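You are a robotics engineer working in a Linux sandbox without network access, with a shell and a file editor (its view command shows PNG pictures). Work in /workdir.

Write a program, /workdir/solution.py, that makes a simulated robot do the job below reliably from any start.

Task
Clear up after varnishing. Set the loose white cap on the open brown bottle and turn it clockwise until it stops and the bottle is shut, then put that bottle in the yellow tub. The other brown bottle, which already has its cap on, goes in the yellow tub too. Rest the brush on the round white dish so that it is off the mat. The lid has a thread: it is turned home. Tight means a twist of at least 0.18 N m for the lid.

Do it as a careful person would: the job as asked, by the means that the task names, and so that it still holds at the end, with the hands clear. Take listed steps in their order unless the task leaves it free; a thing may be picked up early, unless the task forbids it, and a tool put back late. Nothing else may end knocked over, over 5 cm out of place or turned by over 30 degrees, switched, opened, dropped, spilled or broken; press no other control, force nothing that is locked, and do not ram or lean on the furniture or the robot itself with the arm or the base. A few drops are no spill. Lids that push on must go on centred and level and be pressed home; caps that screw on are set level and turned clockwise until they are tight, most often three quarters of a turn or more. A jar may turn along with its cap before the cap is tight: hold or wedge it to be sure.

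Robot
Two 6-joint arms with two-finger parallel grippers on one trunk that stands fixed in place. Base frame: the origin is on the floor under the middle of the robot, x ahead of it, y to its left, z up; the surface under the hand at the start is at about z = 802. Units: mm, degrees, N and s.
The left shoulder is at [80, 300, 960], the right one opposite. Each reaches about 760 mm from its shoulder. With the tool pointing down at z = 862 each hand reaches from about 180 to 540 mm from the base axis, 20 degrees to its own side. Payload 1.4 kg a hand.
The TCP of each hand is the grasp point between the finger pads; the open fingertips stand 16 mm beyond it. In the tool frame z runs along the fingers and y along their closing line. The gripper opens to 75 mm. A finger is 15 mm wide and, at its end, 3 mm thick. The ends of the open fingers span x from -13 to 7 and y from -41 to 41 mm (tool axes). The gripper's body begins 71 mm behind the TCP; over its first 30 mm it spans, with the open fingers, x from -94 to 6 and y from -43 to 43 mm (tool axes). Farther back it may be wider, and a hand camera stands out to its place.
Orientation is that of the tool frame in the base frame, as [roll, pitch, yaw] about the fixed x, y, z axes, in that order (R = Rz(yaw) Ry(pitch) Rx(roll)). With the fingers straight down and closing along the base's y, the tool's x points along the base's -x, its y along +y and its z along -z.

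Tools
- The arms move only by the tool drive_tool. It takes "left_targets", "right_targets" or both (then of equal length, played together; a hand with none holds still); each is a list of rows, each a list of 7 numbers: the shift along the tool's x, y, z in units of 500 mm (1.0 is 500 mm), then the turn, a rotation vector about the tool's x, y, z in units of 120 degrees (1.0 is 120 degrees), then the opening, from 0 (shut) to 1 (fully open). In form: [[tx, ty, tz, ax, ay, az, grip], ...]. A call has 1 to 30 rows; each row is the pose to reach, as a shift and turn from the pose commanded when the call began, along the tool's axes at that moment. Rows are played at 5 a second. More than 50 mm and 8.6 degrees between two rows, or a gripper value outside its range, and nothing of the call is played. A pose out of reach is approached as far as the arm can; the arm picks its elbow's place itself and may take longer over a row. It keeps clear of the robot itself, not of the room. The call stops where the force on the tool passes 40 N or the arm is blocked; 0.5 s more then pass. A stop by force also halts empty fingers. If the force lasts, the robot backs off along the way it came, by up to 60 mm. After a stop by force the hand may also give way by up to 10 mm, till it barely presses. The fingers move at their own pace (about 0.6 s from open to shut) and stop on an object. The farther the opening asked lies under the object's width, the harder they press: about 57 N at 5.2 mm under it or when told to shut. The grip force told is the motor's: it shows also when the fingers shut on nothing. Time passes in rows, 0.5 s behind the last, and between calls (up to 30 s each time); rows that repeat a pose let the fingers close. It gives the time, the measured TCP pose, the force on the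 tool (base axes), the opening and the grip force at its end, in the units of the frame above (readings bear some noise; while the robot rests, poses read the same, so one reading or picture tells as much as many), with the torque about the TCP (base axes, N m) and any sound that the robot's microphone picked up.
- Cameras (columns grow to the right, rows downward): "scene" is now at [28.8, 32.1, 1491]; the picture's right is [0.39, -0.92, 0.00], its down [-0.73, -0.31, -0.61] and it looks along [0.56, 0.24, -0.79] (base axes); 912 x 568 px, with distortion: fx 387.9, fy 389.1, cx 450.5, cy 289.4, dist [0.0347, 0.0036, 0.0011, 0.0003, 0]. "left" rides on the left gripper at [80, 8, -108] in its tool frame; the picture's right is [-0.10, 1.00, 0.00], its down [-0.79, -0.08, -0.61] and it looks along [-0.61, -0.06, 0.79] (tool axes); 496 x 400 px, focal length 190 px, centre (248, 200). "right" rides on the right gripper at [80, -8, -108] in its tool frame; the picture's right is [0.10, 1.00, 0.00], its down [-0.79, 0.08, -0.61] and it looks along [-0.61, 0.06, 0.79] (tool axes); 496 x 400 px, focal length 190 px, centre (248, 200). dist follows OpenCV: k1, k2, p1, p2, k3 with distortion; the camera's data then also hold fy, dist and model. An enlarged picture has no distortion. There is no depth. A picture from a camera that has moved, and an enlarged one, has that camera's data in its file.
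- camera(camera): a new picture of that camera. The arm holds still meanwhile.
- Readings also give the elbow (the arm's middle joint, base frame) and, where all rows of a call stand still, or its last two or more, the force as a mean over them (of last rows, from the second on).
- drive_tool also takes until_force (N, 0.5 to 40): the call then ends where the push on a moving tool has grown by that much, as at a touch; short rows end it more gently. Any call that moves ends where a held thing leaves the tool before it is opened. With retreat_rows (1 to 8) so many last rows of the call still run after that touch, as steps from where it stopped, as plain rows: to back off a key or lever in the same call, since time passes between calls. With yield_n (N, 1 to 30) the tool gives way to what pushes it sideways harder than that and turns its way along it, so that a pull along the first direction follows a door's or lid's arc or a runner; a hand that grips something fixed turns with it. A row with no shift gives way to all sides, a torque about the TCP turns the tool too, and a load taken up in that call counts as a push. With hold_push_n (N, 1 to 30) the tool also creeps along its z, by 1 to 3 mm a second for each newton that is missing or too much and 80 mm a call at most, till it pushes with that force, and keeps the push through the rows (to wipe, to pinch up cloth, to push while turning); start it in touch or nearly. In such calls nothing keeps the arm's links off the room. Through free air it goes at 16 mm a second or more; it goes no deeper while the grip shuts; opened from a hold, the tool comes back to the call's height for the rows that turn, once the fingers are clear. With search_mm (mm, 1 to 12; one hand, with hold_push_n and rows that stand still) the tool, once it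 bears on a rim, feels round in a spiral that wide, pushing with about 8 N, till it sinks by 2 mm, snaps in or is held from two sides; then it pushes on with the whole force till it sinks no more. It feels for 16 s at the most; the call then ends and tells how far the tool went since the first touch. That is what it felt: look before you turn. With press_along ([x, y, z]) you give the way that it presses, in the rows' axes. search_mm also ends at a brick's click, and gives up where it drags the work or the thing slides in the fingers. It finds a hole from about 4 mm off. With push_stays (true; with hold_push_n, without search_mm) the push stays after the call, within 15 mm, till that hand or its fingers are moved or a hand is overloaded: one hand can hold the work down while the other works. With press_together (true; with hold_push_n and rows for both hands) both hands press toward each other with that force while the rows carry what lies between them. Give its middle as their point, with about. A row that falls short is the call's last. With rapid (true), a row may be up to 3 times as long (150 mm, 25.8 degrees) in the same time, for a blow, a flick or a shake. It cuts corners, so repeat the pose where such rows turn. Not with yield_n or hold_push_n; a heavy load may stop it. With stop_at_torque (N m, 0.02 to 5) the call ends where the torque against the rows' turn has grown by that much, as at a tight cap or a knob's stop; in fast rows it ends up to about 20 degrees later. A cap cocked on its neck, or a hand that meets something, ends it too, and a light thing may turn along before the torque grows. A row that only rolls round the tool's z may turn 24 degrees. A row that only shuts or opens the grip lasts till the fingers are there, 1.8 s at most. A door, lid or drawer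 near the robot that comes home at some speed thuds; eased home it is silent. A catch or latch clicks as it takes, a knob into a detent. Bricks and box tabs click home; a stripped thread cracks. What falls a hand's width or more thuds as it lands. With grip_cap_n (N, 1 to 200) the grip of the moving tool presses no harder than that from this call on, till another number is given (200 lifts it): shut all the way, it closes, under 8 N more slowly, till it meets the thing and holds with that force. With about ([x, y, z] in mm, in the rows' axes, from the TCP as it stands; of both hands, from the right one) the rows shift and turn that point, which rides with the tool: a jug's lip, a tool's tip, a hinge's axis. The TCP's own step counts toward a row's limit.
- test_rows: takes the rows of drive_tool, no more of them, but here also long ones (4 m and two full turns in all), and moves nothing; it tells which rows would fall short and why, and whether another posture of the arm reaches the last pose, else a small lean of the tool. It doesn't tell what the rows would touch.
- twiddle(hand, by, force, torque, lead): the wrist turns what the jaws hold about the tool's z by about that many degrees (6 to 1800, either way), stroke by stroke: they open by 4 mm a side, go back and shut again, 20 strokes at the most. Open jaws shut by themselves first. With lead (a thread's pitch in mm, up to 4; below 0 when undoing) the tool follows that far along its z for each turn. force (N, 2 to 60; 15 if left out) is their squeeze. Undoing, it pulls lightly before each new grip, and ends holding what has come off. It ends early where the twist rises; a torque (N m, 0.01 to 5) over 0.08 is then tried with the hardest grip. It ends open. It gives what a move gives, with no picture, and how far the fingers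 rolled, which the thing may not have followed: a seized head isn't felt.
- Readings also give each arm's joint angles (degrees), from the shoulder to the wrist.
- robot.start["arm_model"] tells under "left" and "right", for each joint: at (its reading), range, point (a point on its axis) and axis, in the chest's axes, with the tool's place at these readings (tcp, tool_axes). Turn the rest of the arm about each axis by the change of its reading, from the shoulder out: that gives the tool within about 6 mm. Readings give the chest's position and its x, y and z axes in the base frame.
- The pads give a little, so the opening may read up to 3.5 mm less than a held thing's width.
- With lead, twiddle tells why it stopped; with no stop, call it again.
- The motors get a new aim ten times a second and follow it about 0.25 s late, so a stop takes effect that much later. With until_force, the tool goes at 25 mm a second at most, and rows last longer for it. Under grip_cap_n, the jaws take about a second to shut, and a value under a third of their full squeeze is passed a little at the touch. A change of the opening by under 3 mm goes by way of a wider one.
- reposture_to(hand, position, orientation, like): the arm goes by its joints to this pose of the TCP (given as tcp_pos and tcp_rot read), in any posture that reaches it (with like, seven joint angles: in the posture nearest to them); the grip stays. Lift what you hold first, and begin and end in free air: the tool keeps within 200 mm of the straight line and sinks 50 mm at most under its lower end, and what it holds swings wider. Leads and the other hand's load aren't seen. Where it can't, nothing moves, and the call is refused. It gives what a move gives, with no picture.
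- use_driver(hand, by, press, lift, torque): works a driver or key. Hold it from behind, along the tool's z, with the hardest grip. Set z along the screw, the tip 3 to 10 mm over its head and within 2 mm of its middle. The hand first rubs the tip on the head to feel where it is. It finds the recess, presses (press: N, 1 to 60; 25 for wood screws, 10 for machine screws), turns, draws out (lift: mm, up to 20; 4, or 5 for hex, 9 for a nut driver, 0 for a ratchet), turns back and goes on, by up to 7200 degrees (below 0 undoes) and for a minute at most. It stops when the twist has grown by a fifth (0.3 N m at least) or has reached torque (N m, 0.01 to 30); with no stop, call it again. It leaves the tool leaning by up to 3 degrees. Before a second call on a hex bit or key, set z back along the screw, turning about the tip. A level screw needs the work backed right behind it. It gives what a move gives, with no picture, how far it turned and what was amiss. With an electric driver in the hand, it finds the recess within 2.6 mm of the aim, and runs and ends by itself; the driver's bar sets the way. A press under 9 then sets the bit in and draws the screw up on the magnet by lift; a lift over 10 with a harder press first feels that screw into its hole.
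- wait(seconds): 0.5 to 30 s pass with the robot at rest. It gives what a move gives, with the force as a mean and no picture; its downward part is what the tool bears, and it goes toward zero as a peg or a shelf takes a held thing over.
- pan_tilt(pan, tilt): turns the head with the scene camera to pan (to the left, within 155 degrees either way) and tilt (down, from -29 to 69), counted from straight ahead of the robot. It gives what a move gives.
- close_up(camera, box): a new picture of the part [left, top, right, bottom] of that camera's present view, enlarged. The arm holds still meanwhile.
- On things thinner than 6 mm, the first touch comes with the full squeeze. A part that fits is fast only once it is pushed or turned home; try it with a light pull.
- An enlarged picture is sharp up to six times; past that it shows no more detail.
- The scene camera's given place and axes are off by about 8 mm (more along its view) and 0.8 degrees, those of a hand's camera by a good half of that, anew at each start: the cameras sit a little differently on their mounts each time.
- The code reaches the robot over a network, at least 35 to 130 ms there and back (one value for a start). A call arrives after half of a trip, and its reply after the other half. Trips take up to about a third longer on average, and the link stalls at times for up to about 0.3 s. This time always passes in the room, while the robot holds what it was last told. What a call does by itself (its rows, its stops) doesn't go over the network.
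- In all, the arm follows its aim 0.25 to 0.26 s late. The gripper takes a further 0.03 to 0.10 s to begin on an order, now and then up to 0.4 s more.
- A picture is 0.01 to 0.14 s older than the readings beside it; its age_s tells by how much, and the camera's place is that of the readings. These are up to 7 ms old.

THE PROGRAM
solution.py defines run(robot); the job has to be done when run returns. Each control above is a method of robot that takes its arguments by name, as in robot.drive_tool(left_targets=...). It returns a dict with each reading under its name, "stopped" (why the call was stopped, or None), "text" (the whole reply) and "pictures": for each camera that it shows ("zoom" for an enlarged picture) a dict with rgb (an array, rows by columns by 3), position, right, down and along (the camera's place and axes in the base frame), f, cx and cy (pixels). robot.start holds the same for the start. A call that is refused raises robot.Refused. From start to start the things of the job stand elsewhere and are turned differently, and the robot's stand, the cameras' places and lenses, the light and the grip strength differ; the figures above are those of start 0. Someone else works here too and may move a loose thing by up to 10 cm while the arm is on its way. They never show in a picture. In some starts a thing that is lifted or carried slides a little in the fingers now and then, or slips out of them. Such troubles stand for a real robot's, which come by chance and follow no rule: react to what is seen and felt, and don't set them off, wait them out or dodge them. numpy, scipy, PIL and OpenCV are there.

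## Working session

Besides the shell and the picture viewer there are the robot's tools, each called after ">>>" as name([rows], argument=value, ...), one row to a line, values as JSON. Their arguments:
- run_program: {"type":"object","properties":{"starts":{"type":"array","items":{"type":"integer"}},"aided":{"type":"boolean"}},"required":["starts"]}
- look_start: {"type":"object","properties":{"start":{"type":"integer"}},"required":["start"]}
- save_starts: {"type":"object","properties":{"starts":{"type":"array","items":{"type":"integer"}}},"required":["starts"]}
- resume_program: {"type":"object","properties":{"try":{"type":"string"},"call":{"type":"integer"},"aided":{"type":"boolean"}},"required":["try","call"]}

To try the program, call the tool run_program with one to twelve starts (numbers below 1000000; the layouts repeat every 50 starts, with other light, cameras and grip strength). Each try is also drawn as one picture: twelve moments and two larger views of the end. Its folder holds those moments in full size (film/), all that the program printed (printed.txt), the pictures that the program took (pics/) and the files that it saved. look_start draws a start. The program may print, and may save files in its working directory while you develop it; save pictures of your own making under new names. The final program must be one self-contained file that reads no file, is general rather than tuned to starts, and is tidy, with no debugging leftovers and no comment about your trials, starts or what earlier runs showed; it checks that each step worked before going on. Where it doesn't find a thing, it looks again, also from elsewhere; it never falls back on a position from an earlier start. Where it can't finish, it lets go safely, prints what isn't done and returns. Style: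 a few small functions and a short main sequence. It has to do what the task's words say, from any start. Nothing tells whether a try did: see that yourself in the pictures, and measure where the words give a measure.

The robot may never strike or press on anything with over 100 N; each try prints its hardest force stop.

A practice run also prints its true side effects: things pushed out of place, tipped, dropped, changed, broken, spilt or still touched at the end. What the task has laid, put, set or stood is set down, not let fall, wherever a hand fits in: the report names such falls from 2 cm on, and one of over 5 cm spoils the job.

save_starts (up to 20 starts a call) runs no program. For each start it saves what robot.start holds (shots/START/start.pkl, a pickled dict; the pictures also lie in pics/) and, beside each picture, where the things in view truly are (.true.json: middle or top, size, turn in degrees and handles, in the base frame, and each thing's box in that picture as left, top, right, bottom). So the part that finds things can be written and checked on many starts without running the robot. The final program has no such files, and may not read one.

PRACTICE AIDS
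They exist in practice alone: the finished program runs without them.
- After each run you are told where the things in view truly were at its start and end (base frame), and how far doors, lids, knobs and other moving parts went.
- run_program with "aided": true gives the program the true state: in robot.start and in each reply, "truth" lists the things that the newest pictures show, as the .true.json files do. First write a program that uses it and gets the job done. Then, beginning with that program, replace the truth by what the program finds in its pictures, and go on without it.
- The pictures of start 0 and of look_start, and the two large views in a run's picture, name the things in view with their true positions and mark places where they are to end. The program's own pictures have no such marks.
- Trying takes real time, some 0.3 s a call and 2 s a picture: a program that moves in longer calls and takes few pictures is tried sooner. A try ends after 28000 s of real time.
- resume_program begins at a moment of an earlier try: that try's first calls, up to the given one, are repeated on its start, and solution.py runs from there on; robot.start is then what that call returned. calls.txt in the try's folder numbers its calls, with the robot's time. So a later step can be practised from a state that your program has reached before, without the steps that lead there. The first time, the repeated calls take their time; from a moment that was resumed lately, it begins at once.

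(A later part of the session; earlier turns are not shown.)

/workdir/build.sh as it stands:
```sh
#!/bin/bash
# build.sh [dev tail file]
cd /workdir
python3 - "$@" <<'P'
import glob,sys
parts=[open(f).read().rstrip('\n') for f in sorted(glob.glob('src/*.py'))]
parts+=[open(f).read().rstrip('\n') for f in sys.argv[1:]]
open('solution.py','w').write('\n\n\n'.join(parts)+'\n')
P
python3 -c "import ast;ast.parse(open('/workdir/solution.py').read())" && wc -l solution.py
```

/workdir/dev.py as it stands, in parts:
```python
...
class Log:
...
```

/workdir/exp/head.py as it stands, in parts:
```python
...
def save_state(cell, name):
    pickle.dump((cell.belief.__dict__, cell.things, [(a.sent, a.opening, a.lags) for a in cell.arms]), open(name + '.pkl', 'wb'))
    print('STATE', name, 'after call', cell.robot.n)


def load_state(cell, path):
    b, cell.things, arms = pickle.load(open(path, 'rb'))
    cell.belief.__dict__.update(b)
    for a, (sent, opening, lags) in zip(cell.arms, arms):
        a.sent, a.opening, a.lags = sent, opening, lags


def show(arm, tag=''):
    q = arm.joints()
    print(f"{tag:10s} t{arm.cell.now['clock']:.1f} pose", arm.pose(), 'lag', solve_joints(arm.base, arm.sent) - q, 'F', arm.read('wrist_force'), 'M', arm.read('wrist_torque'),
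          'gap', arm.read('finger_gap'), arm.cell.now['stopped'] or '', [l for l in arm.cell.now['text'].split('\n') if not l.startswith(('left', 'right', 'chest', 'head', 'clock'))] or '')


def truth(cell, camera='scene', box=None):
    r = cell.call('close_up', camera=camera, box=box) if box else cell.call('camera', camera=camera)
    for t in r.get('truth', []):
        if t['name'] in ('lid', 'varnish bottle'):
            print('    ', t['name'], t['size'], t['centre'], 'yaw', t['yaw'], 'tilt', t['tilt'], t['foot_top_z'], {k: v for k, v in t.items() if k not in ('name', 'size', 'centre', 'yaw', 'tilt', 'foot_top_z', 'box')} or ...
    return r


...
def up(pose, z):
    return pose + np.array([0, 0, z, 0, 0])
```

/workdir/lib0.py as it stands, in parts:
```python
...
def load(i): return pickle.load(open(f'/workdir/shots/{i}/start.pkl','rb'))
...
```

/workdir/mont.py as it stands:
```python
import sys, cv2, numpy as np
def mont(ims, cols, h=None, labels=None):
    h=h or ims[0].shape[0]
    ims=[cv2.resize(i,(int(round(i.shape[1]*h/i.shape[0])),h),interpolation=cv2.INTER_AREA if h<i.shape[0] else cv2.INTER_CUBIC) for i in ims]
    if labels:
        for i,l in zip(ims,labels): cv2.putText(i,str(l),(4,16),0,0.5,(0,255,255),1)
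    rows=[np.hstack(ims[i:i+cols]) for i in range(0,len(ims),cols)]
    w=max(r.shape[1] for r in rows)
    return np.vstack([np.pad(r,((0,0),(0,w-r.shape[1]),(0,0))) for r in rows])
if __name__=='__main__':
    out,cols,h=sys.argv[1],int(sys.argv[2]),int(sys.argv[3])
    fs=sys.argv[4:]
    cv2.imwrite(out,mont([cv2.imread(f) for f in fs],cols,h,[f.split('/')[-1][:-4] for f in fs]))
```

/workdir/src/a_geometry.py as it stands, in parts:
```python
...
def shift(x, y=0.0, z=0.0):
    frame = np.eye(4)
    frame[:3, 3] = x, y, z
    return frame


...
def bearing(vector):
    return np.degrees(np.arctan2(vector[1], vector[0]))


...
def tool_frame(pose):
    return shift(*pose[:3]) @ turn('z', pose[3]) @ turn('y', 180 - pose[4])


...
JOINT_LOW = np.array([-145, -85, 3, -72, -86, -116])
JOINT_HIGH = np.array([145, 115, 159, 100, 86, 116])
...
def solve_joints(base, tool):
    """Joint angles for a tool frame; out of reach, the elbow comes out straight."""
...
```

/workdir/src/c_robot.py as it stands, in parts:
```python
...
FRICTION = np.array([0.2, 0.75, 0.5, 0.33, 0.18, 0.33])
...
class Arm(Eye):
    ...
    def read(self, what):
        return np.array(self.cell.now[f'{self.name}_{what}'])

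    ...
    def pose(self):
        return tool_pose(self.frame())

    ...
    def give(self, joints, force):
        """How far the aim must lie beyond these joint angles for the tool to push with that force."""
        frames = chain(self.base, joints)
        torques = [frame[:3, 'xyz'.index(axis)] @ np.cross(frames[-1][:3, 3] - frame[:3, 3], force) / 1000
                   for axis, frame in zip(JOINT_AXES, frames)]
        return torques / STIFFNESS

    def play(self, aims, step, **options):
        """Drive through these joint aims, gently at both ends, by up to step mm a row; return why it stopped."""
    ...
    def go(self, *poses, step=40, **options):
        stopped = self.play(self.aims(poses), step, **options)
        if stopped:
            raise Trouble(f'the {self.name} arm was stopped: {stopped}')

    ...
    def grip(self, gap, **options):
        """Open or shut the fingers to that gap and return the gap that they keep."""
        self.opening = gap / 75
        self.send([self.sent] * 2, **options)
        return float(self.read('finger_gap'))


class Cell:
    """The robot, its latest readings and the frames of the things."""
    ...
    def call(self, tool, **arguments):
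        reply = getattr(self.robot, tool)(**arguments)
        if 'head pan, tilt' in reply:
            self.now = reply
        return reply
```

View /workdir/v/t.png

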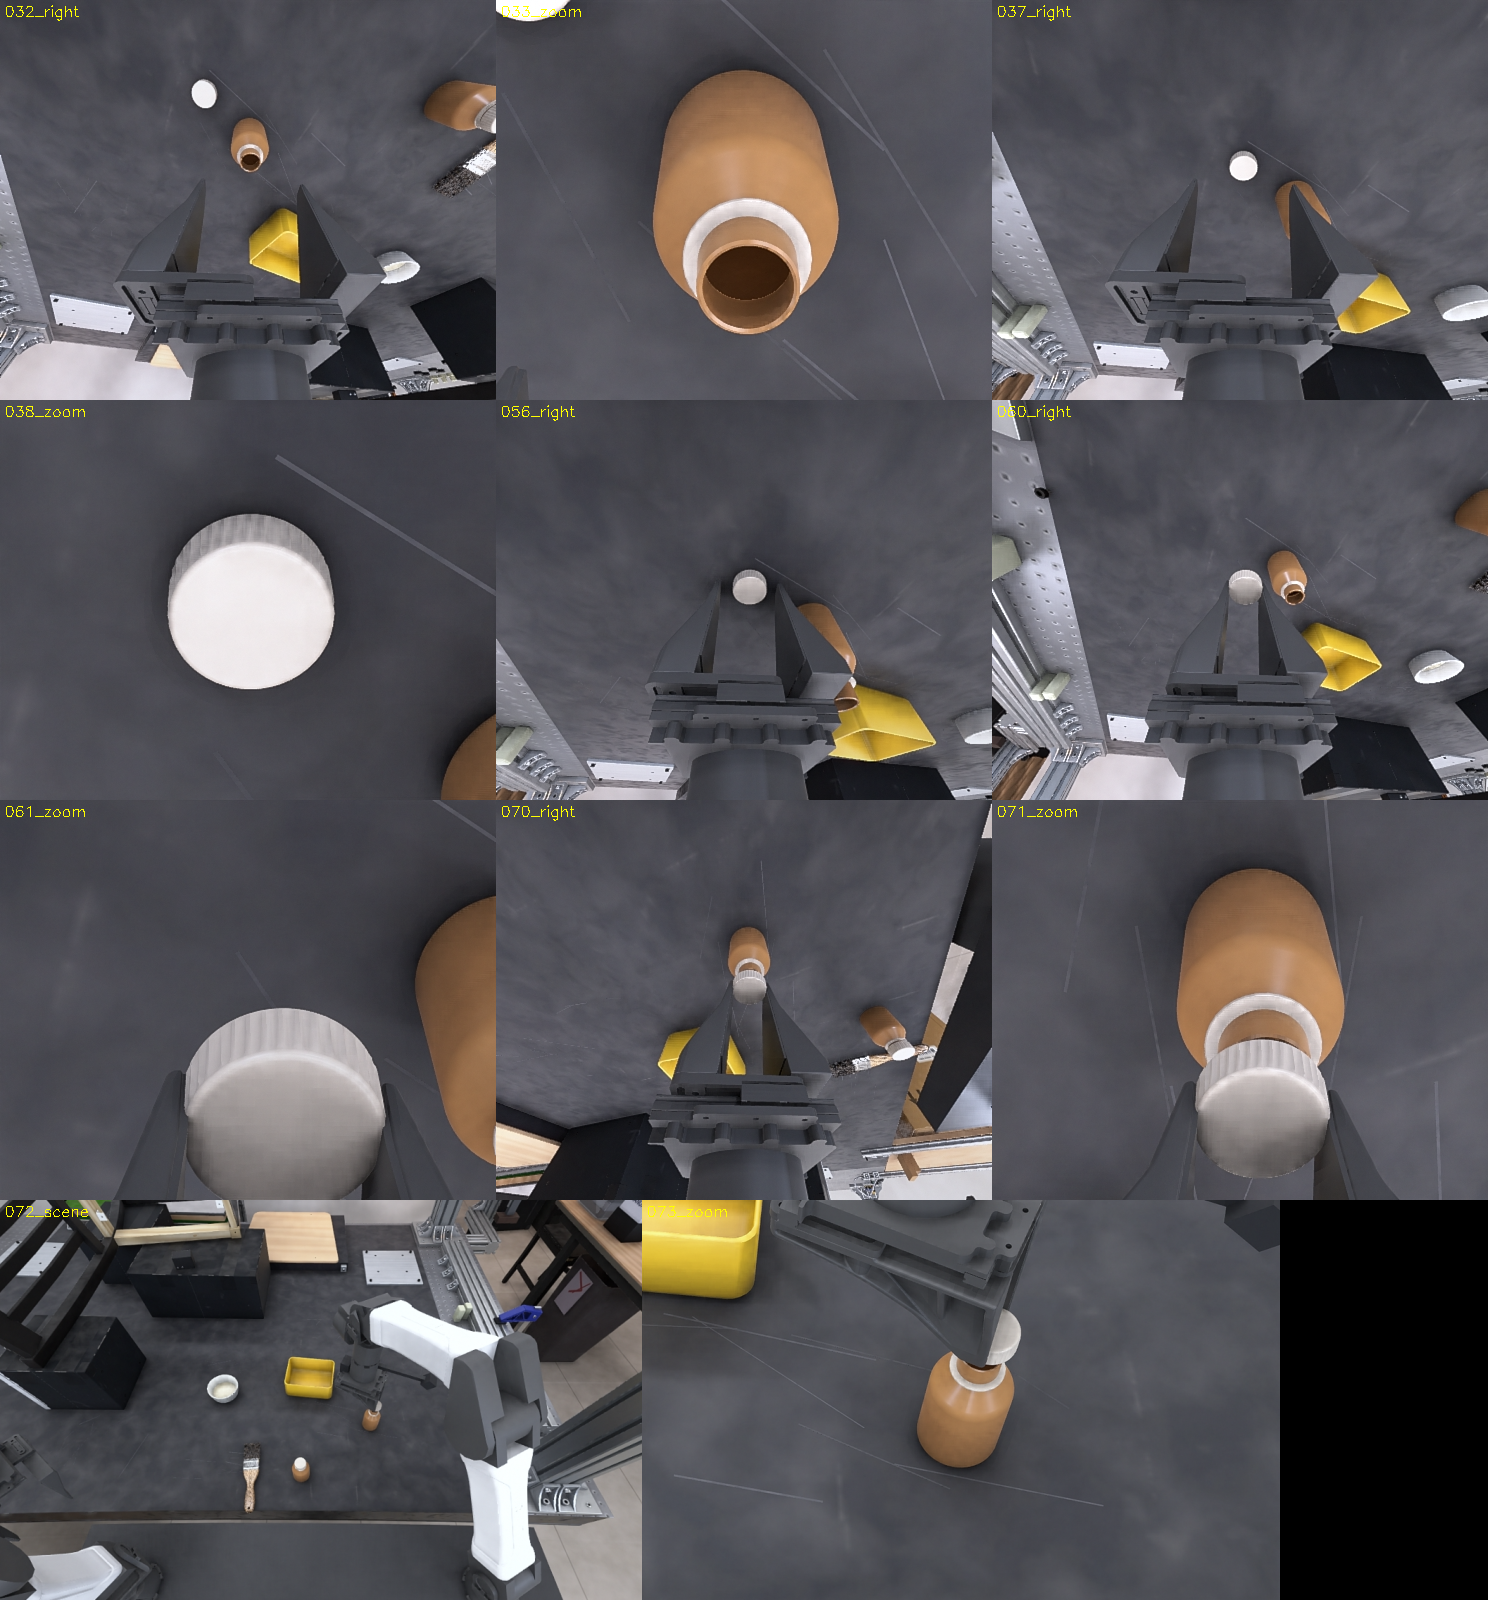

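```bash
cd /workdir && cat > exp/e2.py <<'E'
def tr(cell):
    r = cell.call('close_up', camera='right', box=[186, 110, 310, 210])
    out = ''
    for t in r.get('truth', []):
        if t['name'] in ('lid', 'varnish bottle') and t['centre'][1] < -80:
            out += f"  | {t['name'][:4]} {t['centre']} yaw {t['yaw']} tilt {t['tilt']} z {t['foot_top_z']}"
    print('    ', out)


def push(arm, poses, force, step=15):
    aims = arm.aims(poses)
    return arm.play([a + arm.give(a, [0, 0, -force]) for a in aims], step)


def run(robot):
    robot = dev.Log(robot)
    cell = Cell(robot)
    load_state(cell, '/workdir/runs/008_start35/over.pkl')
    arm = cell.arms[0]
    arm.lags = np.array([-FRICTION, FRICTION])
    p = np.array([417.3, -143.0, 903, 120, 0])
    arm.go(p); show(arm, 'turned'); tr(cell)
    for z in (896, 892, 889, 886, 883, 880):
        p[2] = z
        arm.go(p, step=5); show(arm, f'z{z}')
    tr(cell)
    p[2] = arm.pose()[2]
    for f in (5, 10, 15):
        push(arm, [p], f); show(arm, f'f{f}')
    tr(cell)
    for h in range(95, -85, -25):
        p[3] = h; p[2] = arm.pose()[2]
        push(arm, [p], 12); show(arm, f'h{h}'); tr(cell)
    save_state(cell, 'turned')
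E
./build.sh exp/head.py exp/e2.py
```

```text
762 solution.py
```

>>> resume_program(try="008_start35", call=64, aided=true)

```text
start 35: the program ran to its end; ended at 92 s after 29 calls; force stops 0; side effects: varnish/cap is still touched; picture: runs/009_start35/film.png
truly, at the start (base frame, mm): varnish bottle middle [420.0, -146.0, 839.0], turned 143.0 degrees; yellow parts tub middle [553.0, 14.0, 829.0], turned -96.0 degrees; varnish bottle middle [283.0, 30.0, 835.0], turned -90.0 degrees; glue brush middle [278.0, 149.0, 808.0], turned 5.0 degrees; glue dish middle [521.0, 255.0, 816.0], turned 101.0 degrees; lid middle [403.0, -210.0, 807.0], turned -90.0 degrees; long spacer block middle [520.0, -486.0, 825.0], turned -90.0 degrees; lid middle [283.0, 30.0, 867.0], turned -90.0 degrees; taped riser block middle [552.0, 612.0, 881.0], turned -90.0 degrees
truly, at the end (base frame, mm): varnish bottle middle [422.0, -144.0, 839.0], turned 122.0 degrees; yellow parts tub middle [553.0, 14.0, 829.0], turned -96.0 degrees; varnish bottle middle [283.0, 30.0, 835.0], turned -90.0 degrees; glue brush middle [278.0, 149.0, 808.0], turned 5.0 degrees; glue dish middle [521.0, 255.0, 816.0], turned 101.0 degrees; lid middle [422.0, -144.0, 877.0], turned 175.0 degrees; lid middle [283.0, 30.0, 867.0], turned -90.0 degrees; long spacer block middle [520.0, -486.0, 825.0], turned -90.0 degrees; taped riser block middle [552.0, 612.0, 881.0], turned -90.0 degrees
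] gap 24.4  
       | varn [420.0, -146.0, 839.0] yaw 144.0 tilt 1 z [801.0, 878.0]  | lid [423.0, -147.0, 883.0] yaw 15.0 tilt 0 z [877.0, 888.0]
h95        t80.4 pose [ 415.33 -143.54  891.29   95.13   -0.22] lag [-0.26  3.81  1.69 -1.57 -2.59  0.43] F [-4.5 -2.3 11.2] M [0.05 0.05 0.09] gap 24.4  
       | varn [420.0, -146.0, 839.0] yaw 139.0 tilt 1 z [801.0, 878.0]  | lid [421.0, -147.0, 883.0] yaw -10.0 tilt 1 z [877.0, 888.0]
h70        t82.1 pose [ 417.33 -140.87  891.17   70.13    0.17] lag [-0.37  3.76  1.69 -1.91 -1.96  0.3 ] F [-5.6 -2.6 11.3] M [ 0.04 -0.08  0.07] gap 24.4  
       | varn [421.0, -145.0, 840.0] yaw 132.0 tilt 3 z [801.0, 879.0]  | lid [421.0, -144.0, 883.0] yaw -35.0 tilt 0 z [877.0, 888.0]
h45        t83.7 pose [ 420.39 -140.51  887.02   45.23    0.17] lag [-0.41  3.14  1.76 -1.77 -1.04  0.37] F [ 0.8  1.1 11.8] M [0.01 0.06 0.09] gap 24.4  
       | varn [423.0, -144.0, 839.0] yaw 130.0 tilt 0 z [801.0, 878.0]  | lid [423.0, -143.0, 878.0] yaw -59.0 tilt 1 z [872.0, 884.0]
h20        t85.3 pose [ 420.57 -142.28  887.18   20.33    0.83] lag [-0.3   2.52  2.42 -2.2  -0.26  0.56] F [ 4.   0.6 14.8] M [-0.03  0.15  0.06] gap 24.4  
       | varn [422.0, -144.0, 839.0] yaw 129.0 tilt 1 z [801.0, 878.0]  | lid [422.0, -144.0, 878.0] yaw -84.0 tilt 1 z [872.0, 884.0]
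h-5        t87.0 pose [ 420.79 -144.27  886.89   -4.76    0.86] lag [-0.07  2.54  2.32 -1.84  0.73  0.67] F [-1.3  0.4  8.6] M [-0.03  0.11  0.01] gap 24.4  
       | varn [422.0, -144.0, 839.0] yaw 127.0 tilt 1 z [801.0, 878.0]  | lid [422.0, -144.0, 878.0] yaw -109.0 tilt 1 z [872.0, 883.0]
h-30       t88.7 pose [ 420.15 -145.15  886.23  -29.76    0.76] lag [-0.08  2.34  2.61 -1.48  1.45  0.64] F [ 3.6  2.  11.6] M [0.03 0.07 0.04] gap 24.4  
       | varn [422.0, -144.0, 839.0] yaw 125.0 tilt 1 z [801.0, 878.0]  | lid [422.0, -144.0, 877.0] yaw -135.0 tilt 1 z [872.0, 883.0]
h-55       t90.4 pose [ 417.93 -145.77  886.05  -55.04    0.9 ] lag [-0.11  3.04  1.76  0.02  1.94  0.29] F [-0.6 -0.9 10.7] M [0.12 0.04 0.09] gap 24.4  
       | varn [422.0, -144.0, 839.0] yaw 123.0 tilt 1 z [801.0, 878.0]  | lid [421.0, -144.0, 877.0] yaw -160.0 tilt 1 z [871.0, 883.0]
h-80       t92.0 pose [ 417.03 -146.41  885.75  -79.95    0.72] lag [0.17 2.73 2.35 0.62 2.09 0.46] F [ 3.2 -0.3 12. ] M [0.01 0.01 0.05] gap 24.4  
       | varn [422.0, -144.0, 839.0] yaw 122.0 tilt 1 z [801.0, 878.0]  | lid [422.0, -144.0, 877.0] yaw 175.0 tilt 1 z [871.0, 882.0]
STATE turned after call 29
```

```bash
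cd /workdir && head -14 runs/009_start35/printed.txt; python3 mont.py v/t.png 4 400 $(ls runs/009_start35/pics/*.png | grep -v 000_ | tail -11)
```

```text
turned     t64.2 pose [ 416.78 -141.99  901.19  120.43    0.11] lag [ 0.08 -0.95  0.4  -0.23  0.1  -0.02] F [4.2 2.4 0.4] M [-0.08  0.01 -0.04] gap 24.4  
       | varn [420.0, -146.0, 839.0] yaw 143.0 tilt 0 z [801.0, 877.0]  | lid [424.0, -146.0, 890.0] yaw 15.0 tilt 0 z [885.0, 896.0]
z896       t65.9 pose [ 416.49 -144.17  893.81  119.83    0.01] lag [-0.11  0.62  0.19 -0.19  0.19  0.26] F [-2.4 -0.8  1.2] M [0.   0.04 0.05] gap 24.4  
z892       t67.6 pose [ 416.89 -142.79  893.5   120.24   -0.19] lag [ 0.06  0.73  0.09 -0.86 -0.17 -0.23] F [-3.  -2.3  2.2] M [ 0.04  0.05 -0.01] gap 24.4  
z889       t69.4 pose [ 416.96 -144.1   893.48  119.74   -0.2 ] lag [-0.17  1.39  0.55 -0.72 -0.38  0.1 ] F [0.6 0.6 4.5] M [-0.04  0.11  0.04] gap 24.4  
z886       t71.2 pose [ 417.18 -143.88  893.    120.14   -0.19] lag [ 0.12  1.18  1.46 -1.82 -0.37 -0.17] F [1.2 1.6 6.9] M [ 0.    0.17 -0.04] gap 24.4  
z883       t73.6 pose [ 417.28 -143.41  892.48  120.05   -0.5 ] lag [-0.09  1.5   1.51 -1.89 -0.68  0.21] F [ 3.4  2.  10. ] M [0.04 0.21 0.05] gap 24.4  
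z880       t75.8 pose [ 417.76 -144.61  892.26  119.95   -0.7 ] lag [-0.26  1.95  1.44 -1.98 -0.88 -0.44] F [-3.5 -0.4  9.2] M [ 0.05  0.13 -0.03] gap 24.4  
       | varn [421.0, -146.0, 839.0] yaw 144.0 tilt 0 z [801.0, 878.0]  | lid [424.0, -147.0, 883.0] yaw 15.0 tilt 1 z [877.0, 889.0]
f5         t76.6 pose [ 416.79 -143.79  892.61  119.94   -0.3 ] lag [-0.26  2.08  0.42  0.14 -1.74 -0.45] F [-5.7 -2.3  4.4] M [ 0.01  0.04 -0.03] gap 24.4  
f10        t77.6 pose [ 416.82 -143.76  891.63  119.93    0.01] lag [-0.13  2.93  1.88 -0.66 -2.69 -0.3 ] F [-3.6 -1.5  9.9] M [ 0.    0.02 -0.05] gap 24.4  
f15        t78.6 pose [ 415.51 -142.27  891.14  120.13    0.31] lag [ 0.11  4.32  2.53 -0.23 -3.49  0.06] F [-2.2 -2.1 14.3] M [0.04 0.06 0.  ] gap 24.4  
       | varn [420.0, -146.0, 839.0] yaw 144.0 tilt 1 z [801.0, 878.0]  | lid [423.0, -147.0, 883.0] yaw 15.0 tilt 0 z [877.0, 888.0]
h95        t80.4 pose [ 415.33 -143.54  891.29   95.13   -0.22] lag [-0.26  3.81  1.69 -1.57 -2.59  0.43] F [-4.5 -2.3 11.2] M [0.05 0.05 0.09] gap 24.4  
```

View /workdir/v/t.png

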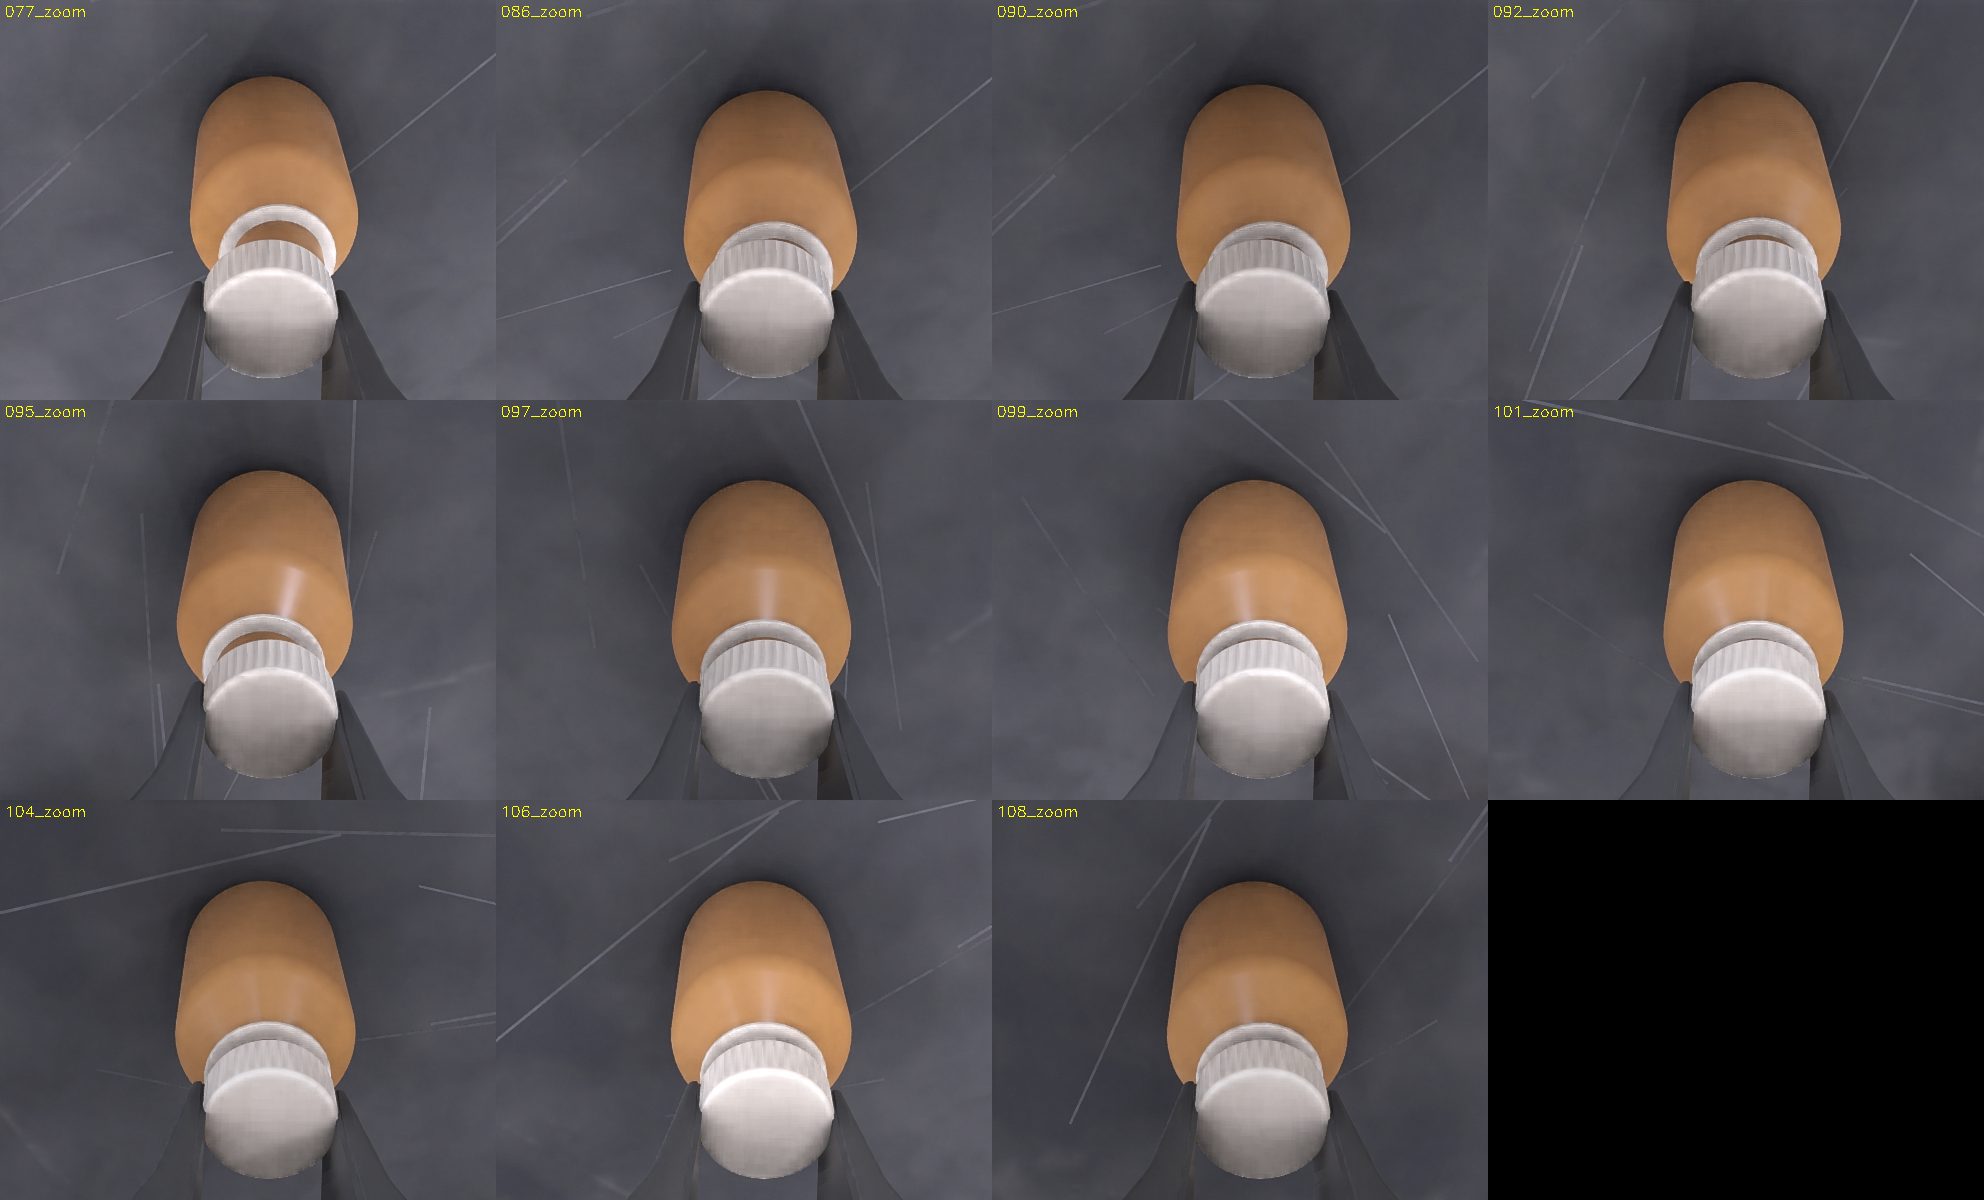

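```bash
cd /workdir && cat >> exp/head.py <<'E'


def tr(cell, side='right'):
    r = cell.call('close_up', camera=side, box=[186, 110, 310, 210])
    out = ''
    for t in r.get('truth', []):
        if t['name'] in ('lid', 'varnish bottle') and t['centre'][1] < -80:
            out += f"  | {t['name'][:4]} {t['centre']} yaw {t['yaw']} tilt {t['tilt']} z {t['foot_top_z']}"
    print('    ', out)


def push(arm, poses, force, step=15):
    aims = arm.aims(poses)
    return arm.play([a + arm.give(a, [0, 0, -force]) for a in aims], step)
E
cat > exp/e3.py <<'E'
def run(robot):
    robot = dev.Log(robot)
    cell = Cell(robot)
    load_state(cell, '/workdir/runs/009_start35/turned.pkl')
    arm = cell.arms[0]
    def at(h, z):
        return np.array([417.0 + 2 * np.cos(np.radians(h)), -143.2 + 2 * np.sin(np.radians(h)), z, h, 0])
    for k in range(2):
        p = arm.pose()
        push(arm, [p], 0); show(arm, 'eased')
        arm.grip(42)
        z = p[2] + 1
        arm.go(*[at(h, z + 2) for h in (-60, 0, 60, 120)]); arm.go(at(120, z), step=5); show(arm, 'back')
        arm.grip(0); show(arm, 'shut'); tr(cell)
        push(arm, [arm.pose()], 25); show(arm, 'pressed')
        for h in range(95, -85, -25):
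            push(arm, [at(h, arm.pose()[2])], 25); show(arm, f'h{h}'); tr(cell)
    push(arm, [arm.pose()], 0); arm.grip(45); arm.go(up(arm.pose(), 60))
    save_state(cell, 'turned')
E
./build.sh exp/head.py exp/e3.py
```

```text
761 solution.py
```

>>> resume_program(try="009_start35", call=93, aided=true)

```text
start 35: the program ran to its end; ended at 156 s after 51 calls; force stops 0; side effects: none; picture: runs/010_start35/film.png
truly, at the start (base frame, mm): varnish bottle middle [420.0, -146.0, 839.0], turned 143.0 degrees; yellow parts tub middle [553.0, 14.0, 829.0], turned -96.0 degrees; varnish bottle middle [283.0, 30.0, 835.0], turned -90.0 degrees; glue brush middle [278.0, 149.0, 808.0], turned 5.0 degrees; glue dish middle [521.0, 255.0, 816.0], turned 101.0 degrees; lid middle [403.0, -210.0, 807.0], turned -90.0 degrees; long spacer block middle [520.0, -486.0, 825.0], turned -90.0 degrees; lid middle [283.0, 30.0, 867.0], turned -90.0 degrees; taped riser block middle [552.0, 612.0, 881.0], turned -90.0 degrees
truly, at the end (base frame, mm): varnish bottle middle [430.0, -158.0, 839.0], turned -156.0 degrees; yellow parts tub middle [553.0, 14.0, 829.0], turned -96.0 degrees; varnish bottle middle [283.0, 30.0, 835.0], turned -90.0 degrees; glue brush middle [278.0, 149.0, 808.0], turned 5.0 degrees; glue dish middle [521.0, 255.0, 816.0], turned 101.0 degrees; lid middle [430.0, -158.0, 876.0], turned 137.0 degrees; lid middle [283.0, 30.0, 867.0], turned -90.0 degrees; long spacer block middle [520.0, -486.0, 825.0], turned -90.0 degrees; taped riser block middle [552.0, 612.0, 881.0], turned -90.0 degrees
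6 -142.07  875.6   119.23    0.3 ] lag [-0.03  6.44  4.22 -0.16 -5.95 -0.2 ] F [-1.8 -0.4 22.5] M [ 0.05 -0.15  0.04] gap 24.6  
h95        t139.1 pose [ 415.83 -139.18  876.09   95.33   -0.03] lag [-0.46  7.04  4.28 -2.95 -5.49  0.46] F [-3.6  0.3 24.5] M [-0.04 -0.19  0.13] gap 24.6  
       | varn [420.0, -140.0, 840.0] yaw 20.0 tilt 3 z [801.0, 879.0]  | lid [422.0, -140.0, 876.0] yaw -48.0 tilt 3 z [869.0, 882.0]
h70        t140.9 pose [ 418.42 -136.43  876.16   70.92    0.27] lag [-0.78  7.18  3.86 -4.09 -4.1   0.74] F [-2.6  0.5 26. ] M [-0.14  0.    0.08] gap 24.6  
       | varn [423.0, -136.0, 840.0] yaw -4.0 tilt 2 z [801.0, 879.0]  | lid [424.0, -137.0, 876.0] yaw -72.0 tilt 3 z [870.0, 882.0]
h45        t142.6 pose [ 421.93 -137.07  876.27   46.01    0.86] lag [-0.77  7.37  3.59 -4.57 -2.3   0.83] F [-1.8  2.6 25.6] M [-0.27  0.09  0.07] gap 24.6  
       | varn [427.0, -136.0, 840.0] yaw -29.0 tilt 2 z [801.0, 879.0]  | lid [427.0, -137.0, 876.0] yaw -97.0 tilt 3 z [870.0, 882.0]
h20        t144.2 pose [ 424.04 -140.51  876.15   21.01    1.32] lag [-0.58  6.32  4.39 -4.5  -0.36  1.02] F [ 2.   2.5 24.2] M [-0.15  0.1   0.1 ] gap 24.6  
       | varn [430.0, -139.0, 840.0] yaw -54.0 tilt 3 z [801.0, 879.0]  | lid [429.0, -140.0, 876.0] yaw -122.0 tilt 3 z [870.0, 882.0]
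h-5        t145.9 pose [ 425.71 -145.39  876.93   -4.66    2.04] lag [-0.14  6.4   4.11 -3.39  1.39  0.69] F [ 0.   1.  23.4] M [-0.11  0.09  0.08] gap 24.5  
       | varn [432.0, -143.0, 840.0] yaw -80.0 tilt 4 z [800.0, 880.0]  | lid [430.0, -145.0, 876.0] yaw -148.0 tilt 4 z [870.0, 883.0]
h-30       t147.5 pose [ 423.69 -148.97  875.68  -29.45    2.34] lag [-0.25  6.29  4.07 -2.19  2.47  0.73] F [ 2.2 -0.1 23.5] M [-0.04  0.11  0.08] gap 24.5  
       | varn [432.0, -148.0, 840.0] yaw -105.0 tilt 4 z [800.0, 880.0]  | lid [429.0, -148.0, 876.0] yaw -173.0 tilt 5 z [870.0, 883.0]
h-55       t149.2 pose [ 421.22 -152.43  875.64  -54.73    2.38] lag [-0.    6.41  4.38 -0.7   3.53  0.65] F [ 2.2 -0.5 23.5] M [0.01 0.12 0.05] gap 24.5  
       | varn [431.0, -153.0, 840.0] yaw -130.0 tilt 5 z [800.0, 880.0]  | lid [428.0, -152.0, 876.0] yaw 162.0 tilt 5 z [869.0, 883.0]
h-80       t150.8 pose [ 417.04 -155.16  875.46  -80.02    2.51] lag [0.47 6.58 4.39 1.3  3.54 0.46] F [ 0.6 -1.5 24.8] M [0.04 0.12 0.11] gap 24.5  
       | varn [428.0, -157.0, 840.0] yaw -156.0 tilt 5 z [800.0, 881.0]  | lid [425.0, -155.0, 876.0] yaw 137.0 tilt 5 z [869.0, 883.0]
STATE turned after call 51
```

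```bash
cd /workdir && tail -3 runs/009_start35/calls.txt; cat $(ls -d runs/* | tail -1)/printed.txt | head -24
```

```text
91 90.5 s close_up
92 92.0 s drive_tool
93 92.1 s close_up
eased      t93.3 pose [ 417.34 -146.    887.05  -80.06    0.52] lag [ 0.04  0.68 -0.12  0.04  0.17 -0.07] F [-7.  -2.8  0.3] M [ 0.04 -0.06 -0.01] gap 24.3  
back       t104.4 pose [ 416.68 -142.89  886.11  120.03    0.01] lag [ 0.03 -0.75  0.35 -0.18  0.19 -0.06] F [7.3 5.  0.3] M [ 0.08 -0.01 -0.02] gap 42.1  
shut       t105.6 pose [ 416.29 -142.69  885.91  120.03    0.  ] lag [-0.02 -0.8   0.38 -0.26  0.19 -0.12] F [ 1.5  1.2 -0.5] M [-0.01 -0.03  0.  ] gap 24.5  
       | varn [422.0, -144.0, 840.0] yaw 122.0 tilt 0 z [801.0, 878.0]  | lid [422.0, -144.0, 877.0] yaw 175.0 tilt 0 z [871.0, 883.0]
pressed    t107.7 pose [ 411.22 -141.7   880.77  120.03    0.6 ] lag [-0.25  6.    3.69  1.23 -5.78 -0.08] F [ 2.2  1.3 22.1] M [-0.02  0.01  0.02] gap 24.5  
h95        t109.2 pose [ 414.65 -141.47  880.3    95.13   -0.33] lag [-0.35  7.22  3.73 -2.78 -5.72  0.38] F [-1.6 -1.2 25.5] M [-0.06  0.05  0.05] gap 24.5  
       | varn [422.0, -144.0, 839.0] yaw 121.0 tilt 1 z [801.0, 877.0]  | lid [421.0, -144.0, 876.0] yaw 150.0 tilt 1 z [871.0, 882.0]
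h70        t111.2 pose [ 416.96 -140.96  880.6    70.03   -0.23] lag [-0.25  7.19  3.82 -4.75 -4.23  0.34] F [-2.4 -0.1 24.9] M [-0.06  0.06  0.09] gap 24.5  
       | varn [422.0, -144.0, 839.0] yaw 120.0 tilt 0 z [801.0, 877.0]  | lid [421.0, -144.0, 876.0] yaw 125.0 tilt 1 z [870.0, 882.0]
h45        t112.8 pose [ 417.82 -141.49  880.46   45.33   -0.21] lag [-0.31  7.37  3.35 -5.6  -2.21  0.57] F [-1.5 -0.1 25.6] M [-0.1   0.13  0.08] gap 24.5  
       | varn [422.0, -144.0, 839.0] yaw 119.0 tilt 1 z [801.0, 877.0]  | lid [421.0, -144.0, 876.0] yaw 101.0 tilt 1 z [870.0, 882.0]
h20        t114.5 pose [ 418.84 -142.75  880.15   20.13   -0.16] lag [-0.28  6.9   3.83 -6.02  0.06  0.39] F [-1.   0.3 25.7] M [-0.04  0.08  0.05] gap 24.5  
       | varn [421.0, -144.0, 839.0] yaw 117.0 tilt 1 z [801.0, 877.0]  | lid [421.0, -144.0, 876.0] yaw 75.0 tilt 1 z [870.0, 881.0]
h-5        t116.2 pose [ 418.52 -144.58  880.43   -4.16    0.56] lag [-0.33  6.56  3.57 -4.38  2.18  0.97] F [-0.2  1.1 19.9] M [-0.02  0.16  0.14] gap 24.5  
       | varn [421.0, -144.0, 839.0] yaw 114.0 tilt 1 z [801.0, 878.0]  | lid [421.0, -144.0, 875.0] yaw 51.0 tilt 1 z [870.0, 881.0]
h-30       t117.8 pose [ 416.91 -147.14  880.09  -28.96    0.35] lag [-0.24  6.22  4.08 -3.51  3.91  1.19] F [ 1.6 -0.3 24.3] M [ 0.05 -0.01  0.14] gap 24.5  
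       | varn [420.0, -145.0, 839.0] yaw 94.0 tilt 1 z [801.0, 878.0]  | lid [419.0, -145.0, 875.0] yaw 26.0 tilt 1 z [870.0, 881.0]
h-55       t119.5 pose [ 412.66 -148.72  878.99  -53.77    0.27] lag [-0.21  6.14  4.21 -1.92  5.19  1.38] F [ 1.1  1.  24.5] M [ 0.06 -0.08  0.15] gap 24.5  
       | varn [417.0, -145.0, 839.0] yaw 69.0 tilt 1 z [801.0, 877.0]  | lid [417.0, -145.0, 875.0] yaw 1.0 tilt 1 z [870.0, 881.0]
h-80       t121.1 pose [ 409.02 -148.4   878.67  -78.67    0.68] lag [0.03 6.65 3.97 0.71 5.47 1.35] F [ 1.1 -0.5 24.5] M [ 0.01 -0.09  0.14] gap 24.5  
       | varn [416.0, -146.0, 839.0] yaw 44.0 tilt 1 z [801.0, 877.0]  | lid [416.0, -145.0, 875.0] yaw -24.0 tilt 1 z [870.0, 881.0]
eased      t123.2 pose [ 410.4  -146.44  884.25  -79.06    0.1 ] lag [ 0.14 -0.09  0.76 -0.49  0.68 -0.15] F [-0.4  0.4  1.7] M [ 0.02  0.04 -0.01] gap 24.5  
back       t134.3 pose [ 417.66 -140.32  880.09  119.73    0.09] lag [-0.18  0.75 -0.39  0.06  0.27  0.03] F [0.  1.1 0.4] M [-0.03  0.02  0.06] gap 42.4  
shut       t135.4 pose [ 416.49 -142.6   880.62  119.44   -0.21] lag [-0.11  0.82 -0.43 -0.38 -0.03 -0.19] F [-3.8 -1.5  0.4] M [ 0.03  0.05 -0.01] gap 24.6  
```

```bash
cd /workdir
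cat > t15.py <<'E'
exec(open('off.py').read())
import lib0
base=shift(60,-300,960)
def pinch(point, heading, tilt, depth=11.0):
    pose = np.array([*point[:3], heading, tilt], float); pose[:3] -= tool_frame(pose)[:3, 2] * depth; return pose
def ok(p,m=4,e=18):
    q=solve_joints(base,tool_frame(p)); return q[2]>e and np.all(q>JOINT_LOW+m) and np.all(q<JOINT_HIGH-m)
for t in range(0,66,5):
    row=[]
    for z,h in ((807,0),(850,0),(885,0),(885,30),(885,45),(885,60),(885,90),(930,0),(980,0),(980,45)):
        rs=[r for r in range(150,800,5) if ok(pinch([60+r,-300,z],h,t))]
        row.append(f'{rs[0]}-{rs[-1]}' if rs else '-')
    print(t,row)
for i in range(40):
    s=lib0.load(i); T={}
    for c in ('scene','left','right'): T.update(lib0.truth(i,c))
    if 'cap' not in T: continue
    c=np.array(T['cap']['centre']); b=np.array(T['open']['centre']); b[2]=885
    hc=bearing(c[:2]-base[:2,3]); hb=bearing(b[:2]-base[:2,3])
    tc=next(t for t in range(0,70,2) if ok(pinch(c,hc,t)) and ok(pinch(c+[0,0,30],hc,t)))
    tb=next((t for t in range(0,70,2) if ok(pinch(b,hb+45,t)) and ok(pinch(b+[0,0,15],hb,t))),99)
    print(i,f'cap r {norm(c[:2]-base[:2,3]):.0f} tilt {tc}  bottle r {norm(b[:2]-base[:2,3]):.0f} tilt {tb}',end=' | ' if i%2==0 else '\n')
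E
python3 t15.py
```

```text
0 ['150-475', '150-460', '150-440', '150-445', '150-455', '150-460', '150-485', '150-400', '150-325', '150-335']
5 ['150-495', '150-485', '150-470', '150-475', '150-475', '150-480', '150-485', '150-440', '150-380', '150-375']
10 ['150-515', '150-505', '150-495', '150-495', '150-495', '150-495', '150-485', '150-475', '150-425', '150-415']
15 ['150-540', '150-530', '150-515', '150-515', '150-510', '150-505', '150-480', '150-500', '150-465', '150-445']
20 ['150-560', '150-550', '150-540', '150-535', '150-525', '150-515', '150-480', '150-520', '150-495', '150-470']
25 ['150-585', '150-575', '150-565', '150-555', '150-545', '150-525', '150-475', '150-545', '150-520', '150-495']
30 ['180-605', '150-600', '150-590', '150-575', '150-560', '150-540', '150-470', '150-570', '150-545', '150-515']
35 ['210-630', '150-620', '150-610', '150-595', '150-575', '150-550', '200-460', '150-595', '150-570', '150-530']
40 ['240-650', '170-645', '150-635', '150-615', '150-590', '150-560', '260-450', '150-620', '150-595', '150-550']
45 ['265-670', '220-665', '150-655', '150-635', '150-610', '150-570', '335-435', '150-640', '150-620', '150-570']
50 ['290-690', '260-685', '165-675', '150-655', '150-625', '150-580', '415-415', '150-665', '150-645', '160-585']
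55 ['310-705', '290-705', '245-695', '150-670', '150-640', '175-590', '-', '170-685', '150-665', '165-605']
60 ['330-725', '315-720', '285-715', '150-690', '155-655', '200-605', '-', '190-705', '165-690', '175-625']
65 ['345-735', '340-735', '320-730', '150-705', '175-670', '220-615', '-', '210-725', '190-710', '185-640']
0 cap r 560 tilt 22  bottle r 543 tilt 26 | 1 cap r 617 tilt 34  bottle r 527 tilt 20
2 cap r 540 tilt 18  bottle r 440 tilt 2 | 3 cap r 552 tilt 20  bottle r 461 tilt 6
4 cap r 502 tilt 8  bottle r 520 tilt 18 | 5 cap r 422 tilt 0  bottle r 316 tilt 0
6 cap r 520 tilt 12  bottle r 494 tilt 12 | 7 cap r 517 tilt 12  bottle r 471 tilt 6
8 cap r 501 tilt 8  bottle r 459 tilt 6 | 9 cap r 540 tilt 18  bottle r 414 tilt 0
10 cap r 478 tilt 2  bottle r 396 tilt 0 | 11 cap r 576 tilt 24  bottle r 399 tilt 0
12 cap r 523 tilt 14  bottle r 488 tilt 10 | 13 cap r 592 tilt 28  bottle r 449 tilt 4
14 cap r 523 tilt 14  bottle r 419 tilt 0 | 15 cap r 584 tilt 26  bottle r 427 tilt 0
16 cap r 544 tilt 18  bottle r 469 tilt 6 | 17 cap r 506 tilt 10  bottle r 362 tilt 0
18 cap r 513 tilt 12  bottle r 478 tilt 8 | 19 cap r 545 tilt 18  bottle r 455 tilt 4
20 cap r 524 tilt 14  bottle r 429 tilt 0 | 21 cap r 441 tilt 0  bottle r 358 tilt 0
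22 cap r 473 tilt 2  bottle r 411 tilt 0 | 23 cap r 479 tilt 4  bottle r 338 tilt 0
25 cap r 530 tilt 14  bottle r 407 tilt 0
26 cap r 529 tilt 14  bottle r 459 tilt 4 | 27 cap r 489 tilt 6  bottle r 346 tilt 0
28 cap r 470 tilt 2  bottle r 369 tilt 0 | 29 cap r 574 tilt 24  bottle r 496 tilt 12
30 cap r 470 tilt 2  bottle r 358 tilt 0 | 31 cap r 608 tilt 32  bottle r 458 tilt 4
32 cap r 516 tilt 12  bottle r 605 tilt 44 | 33 cap r 476 tilt 2  bottle r 345 tilt 0
34 cap r 425 tilt 0  bottle r 274 tilt 0 | 35 cap r 355 tilt 0  bottle r 392 tilt 0
36 cap r 522 tilt 14  bottle r 405 tilt 0 | 37 cap r 413 tilt 0  bottle r 304 tilt 0
38 cap r 422 tilt 0  bottle r 374 tilt 0 | 39 cap r 590 tilt 28  bottle r 527 tilt 20
```

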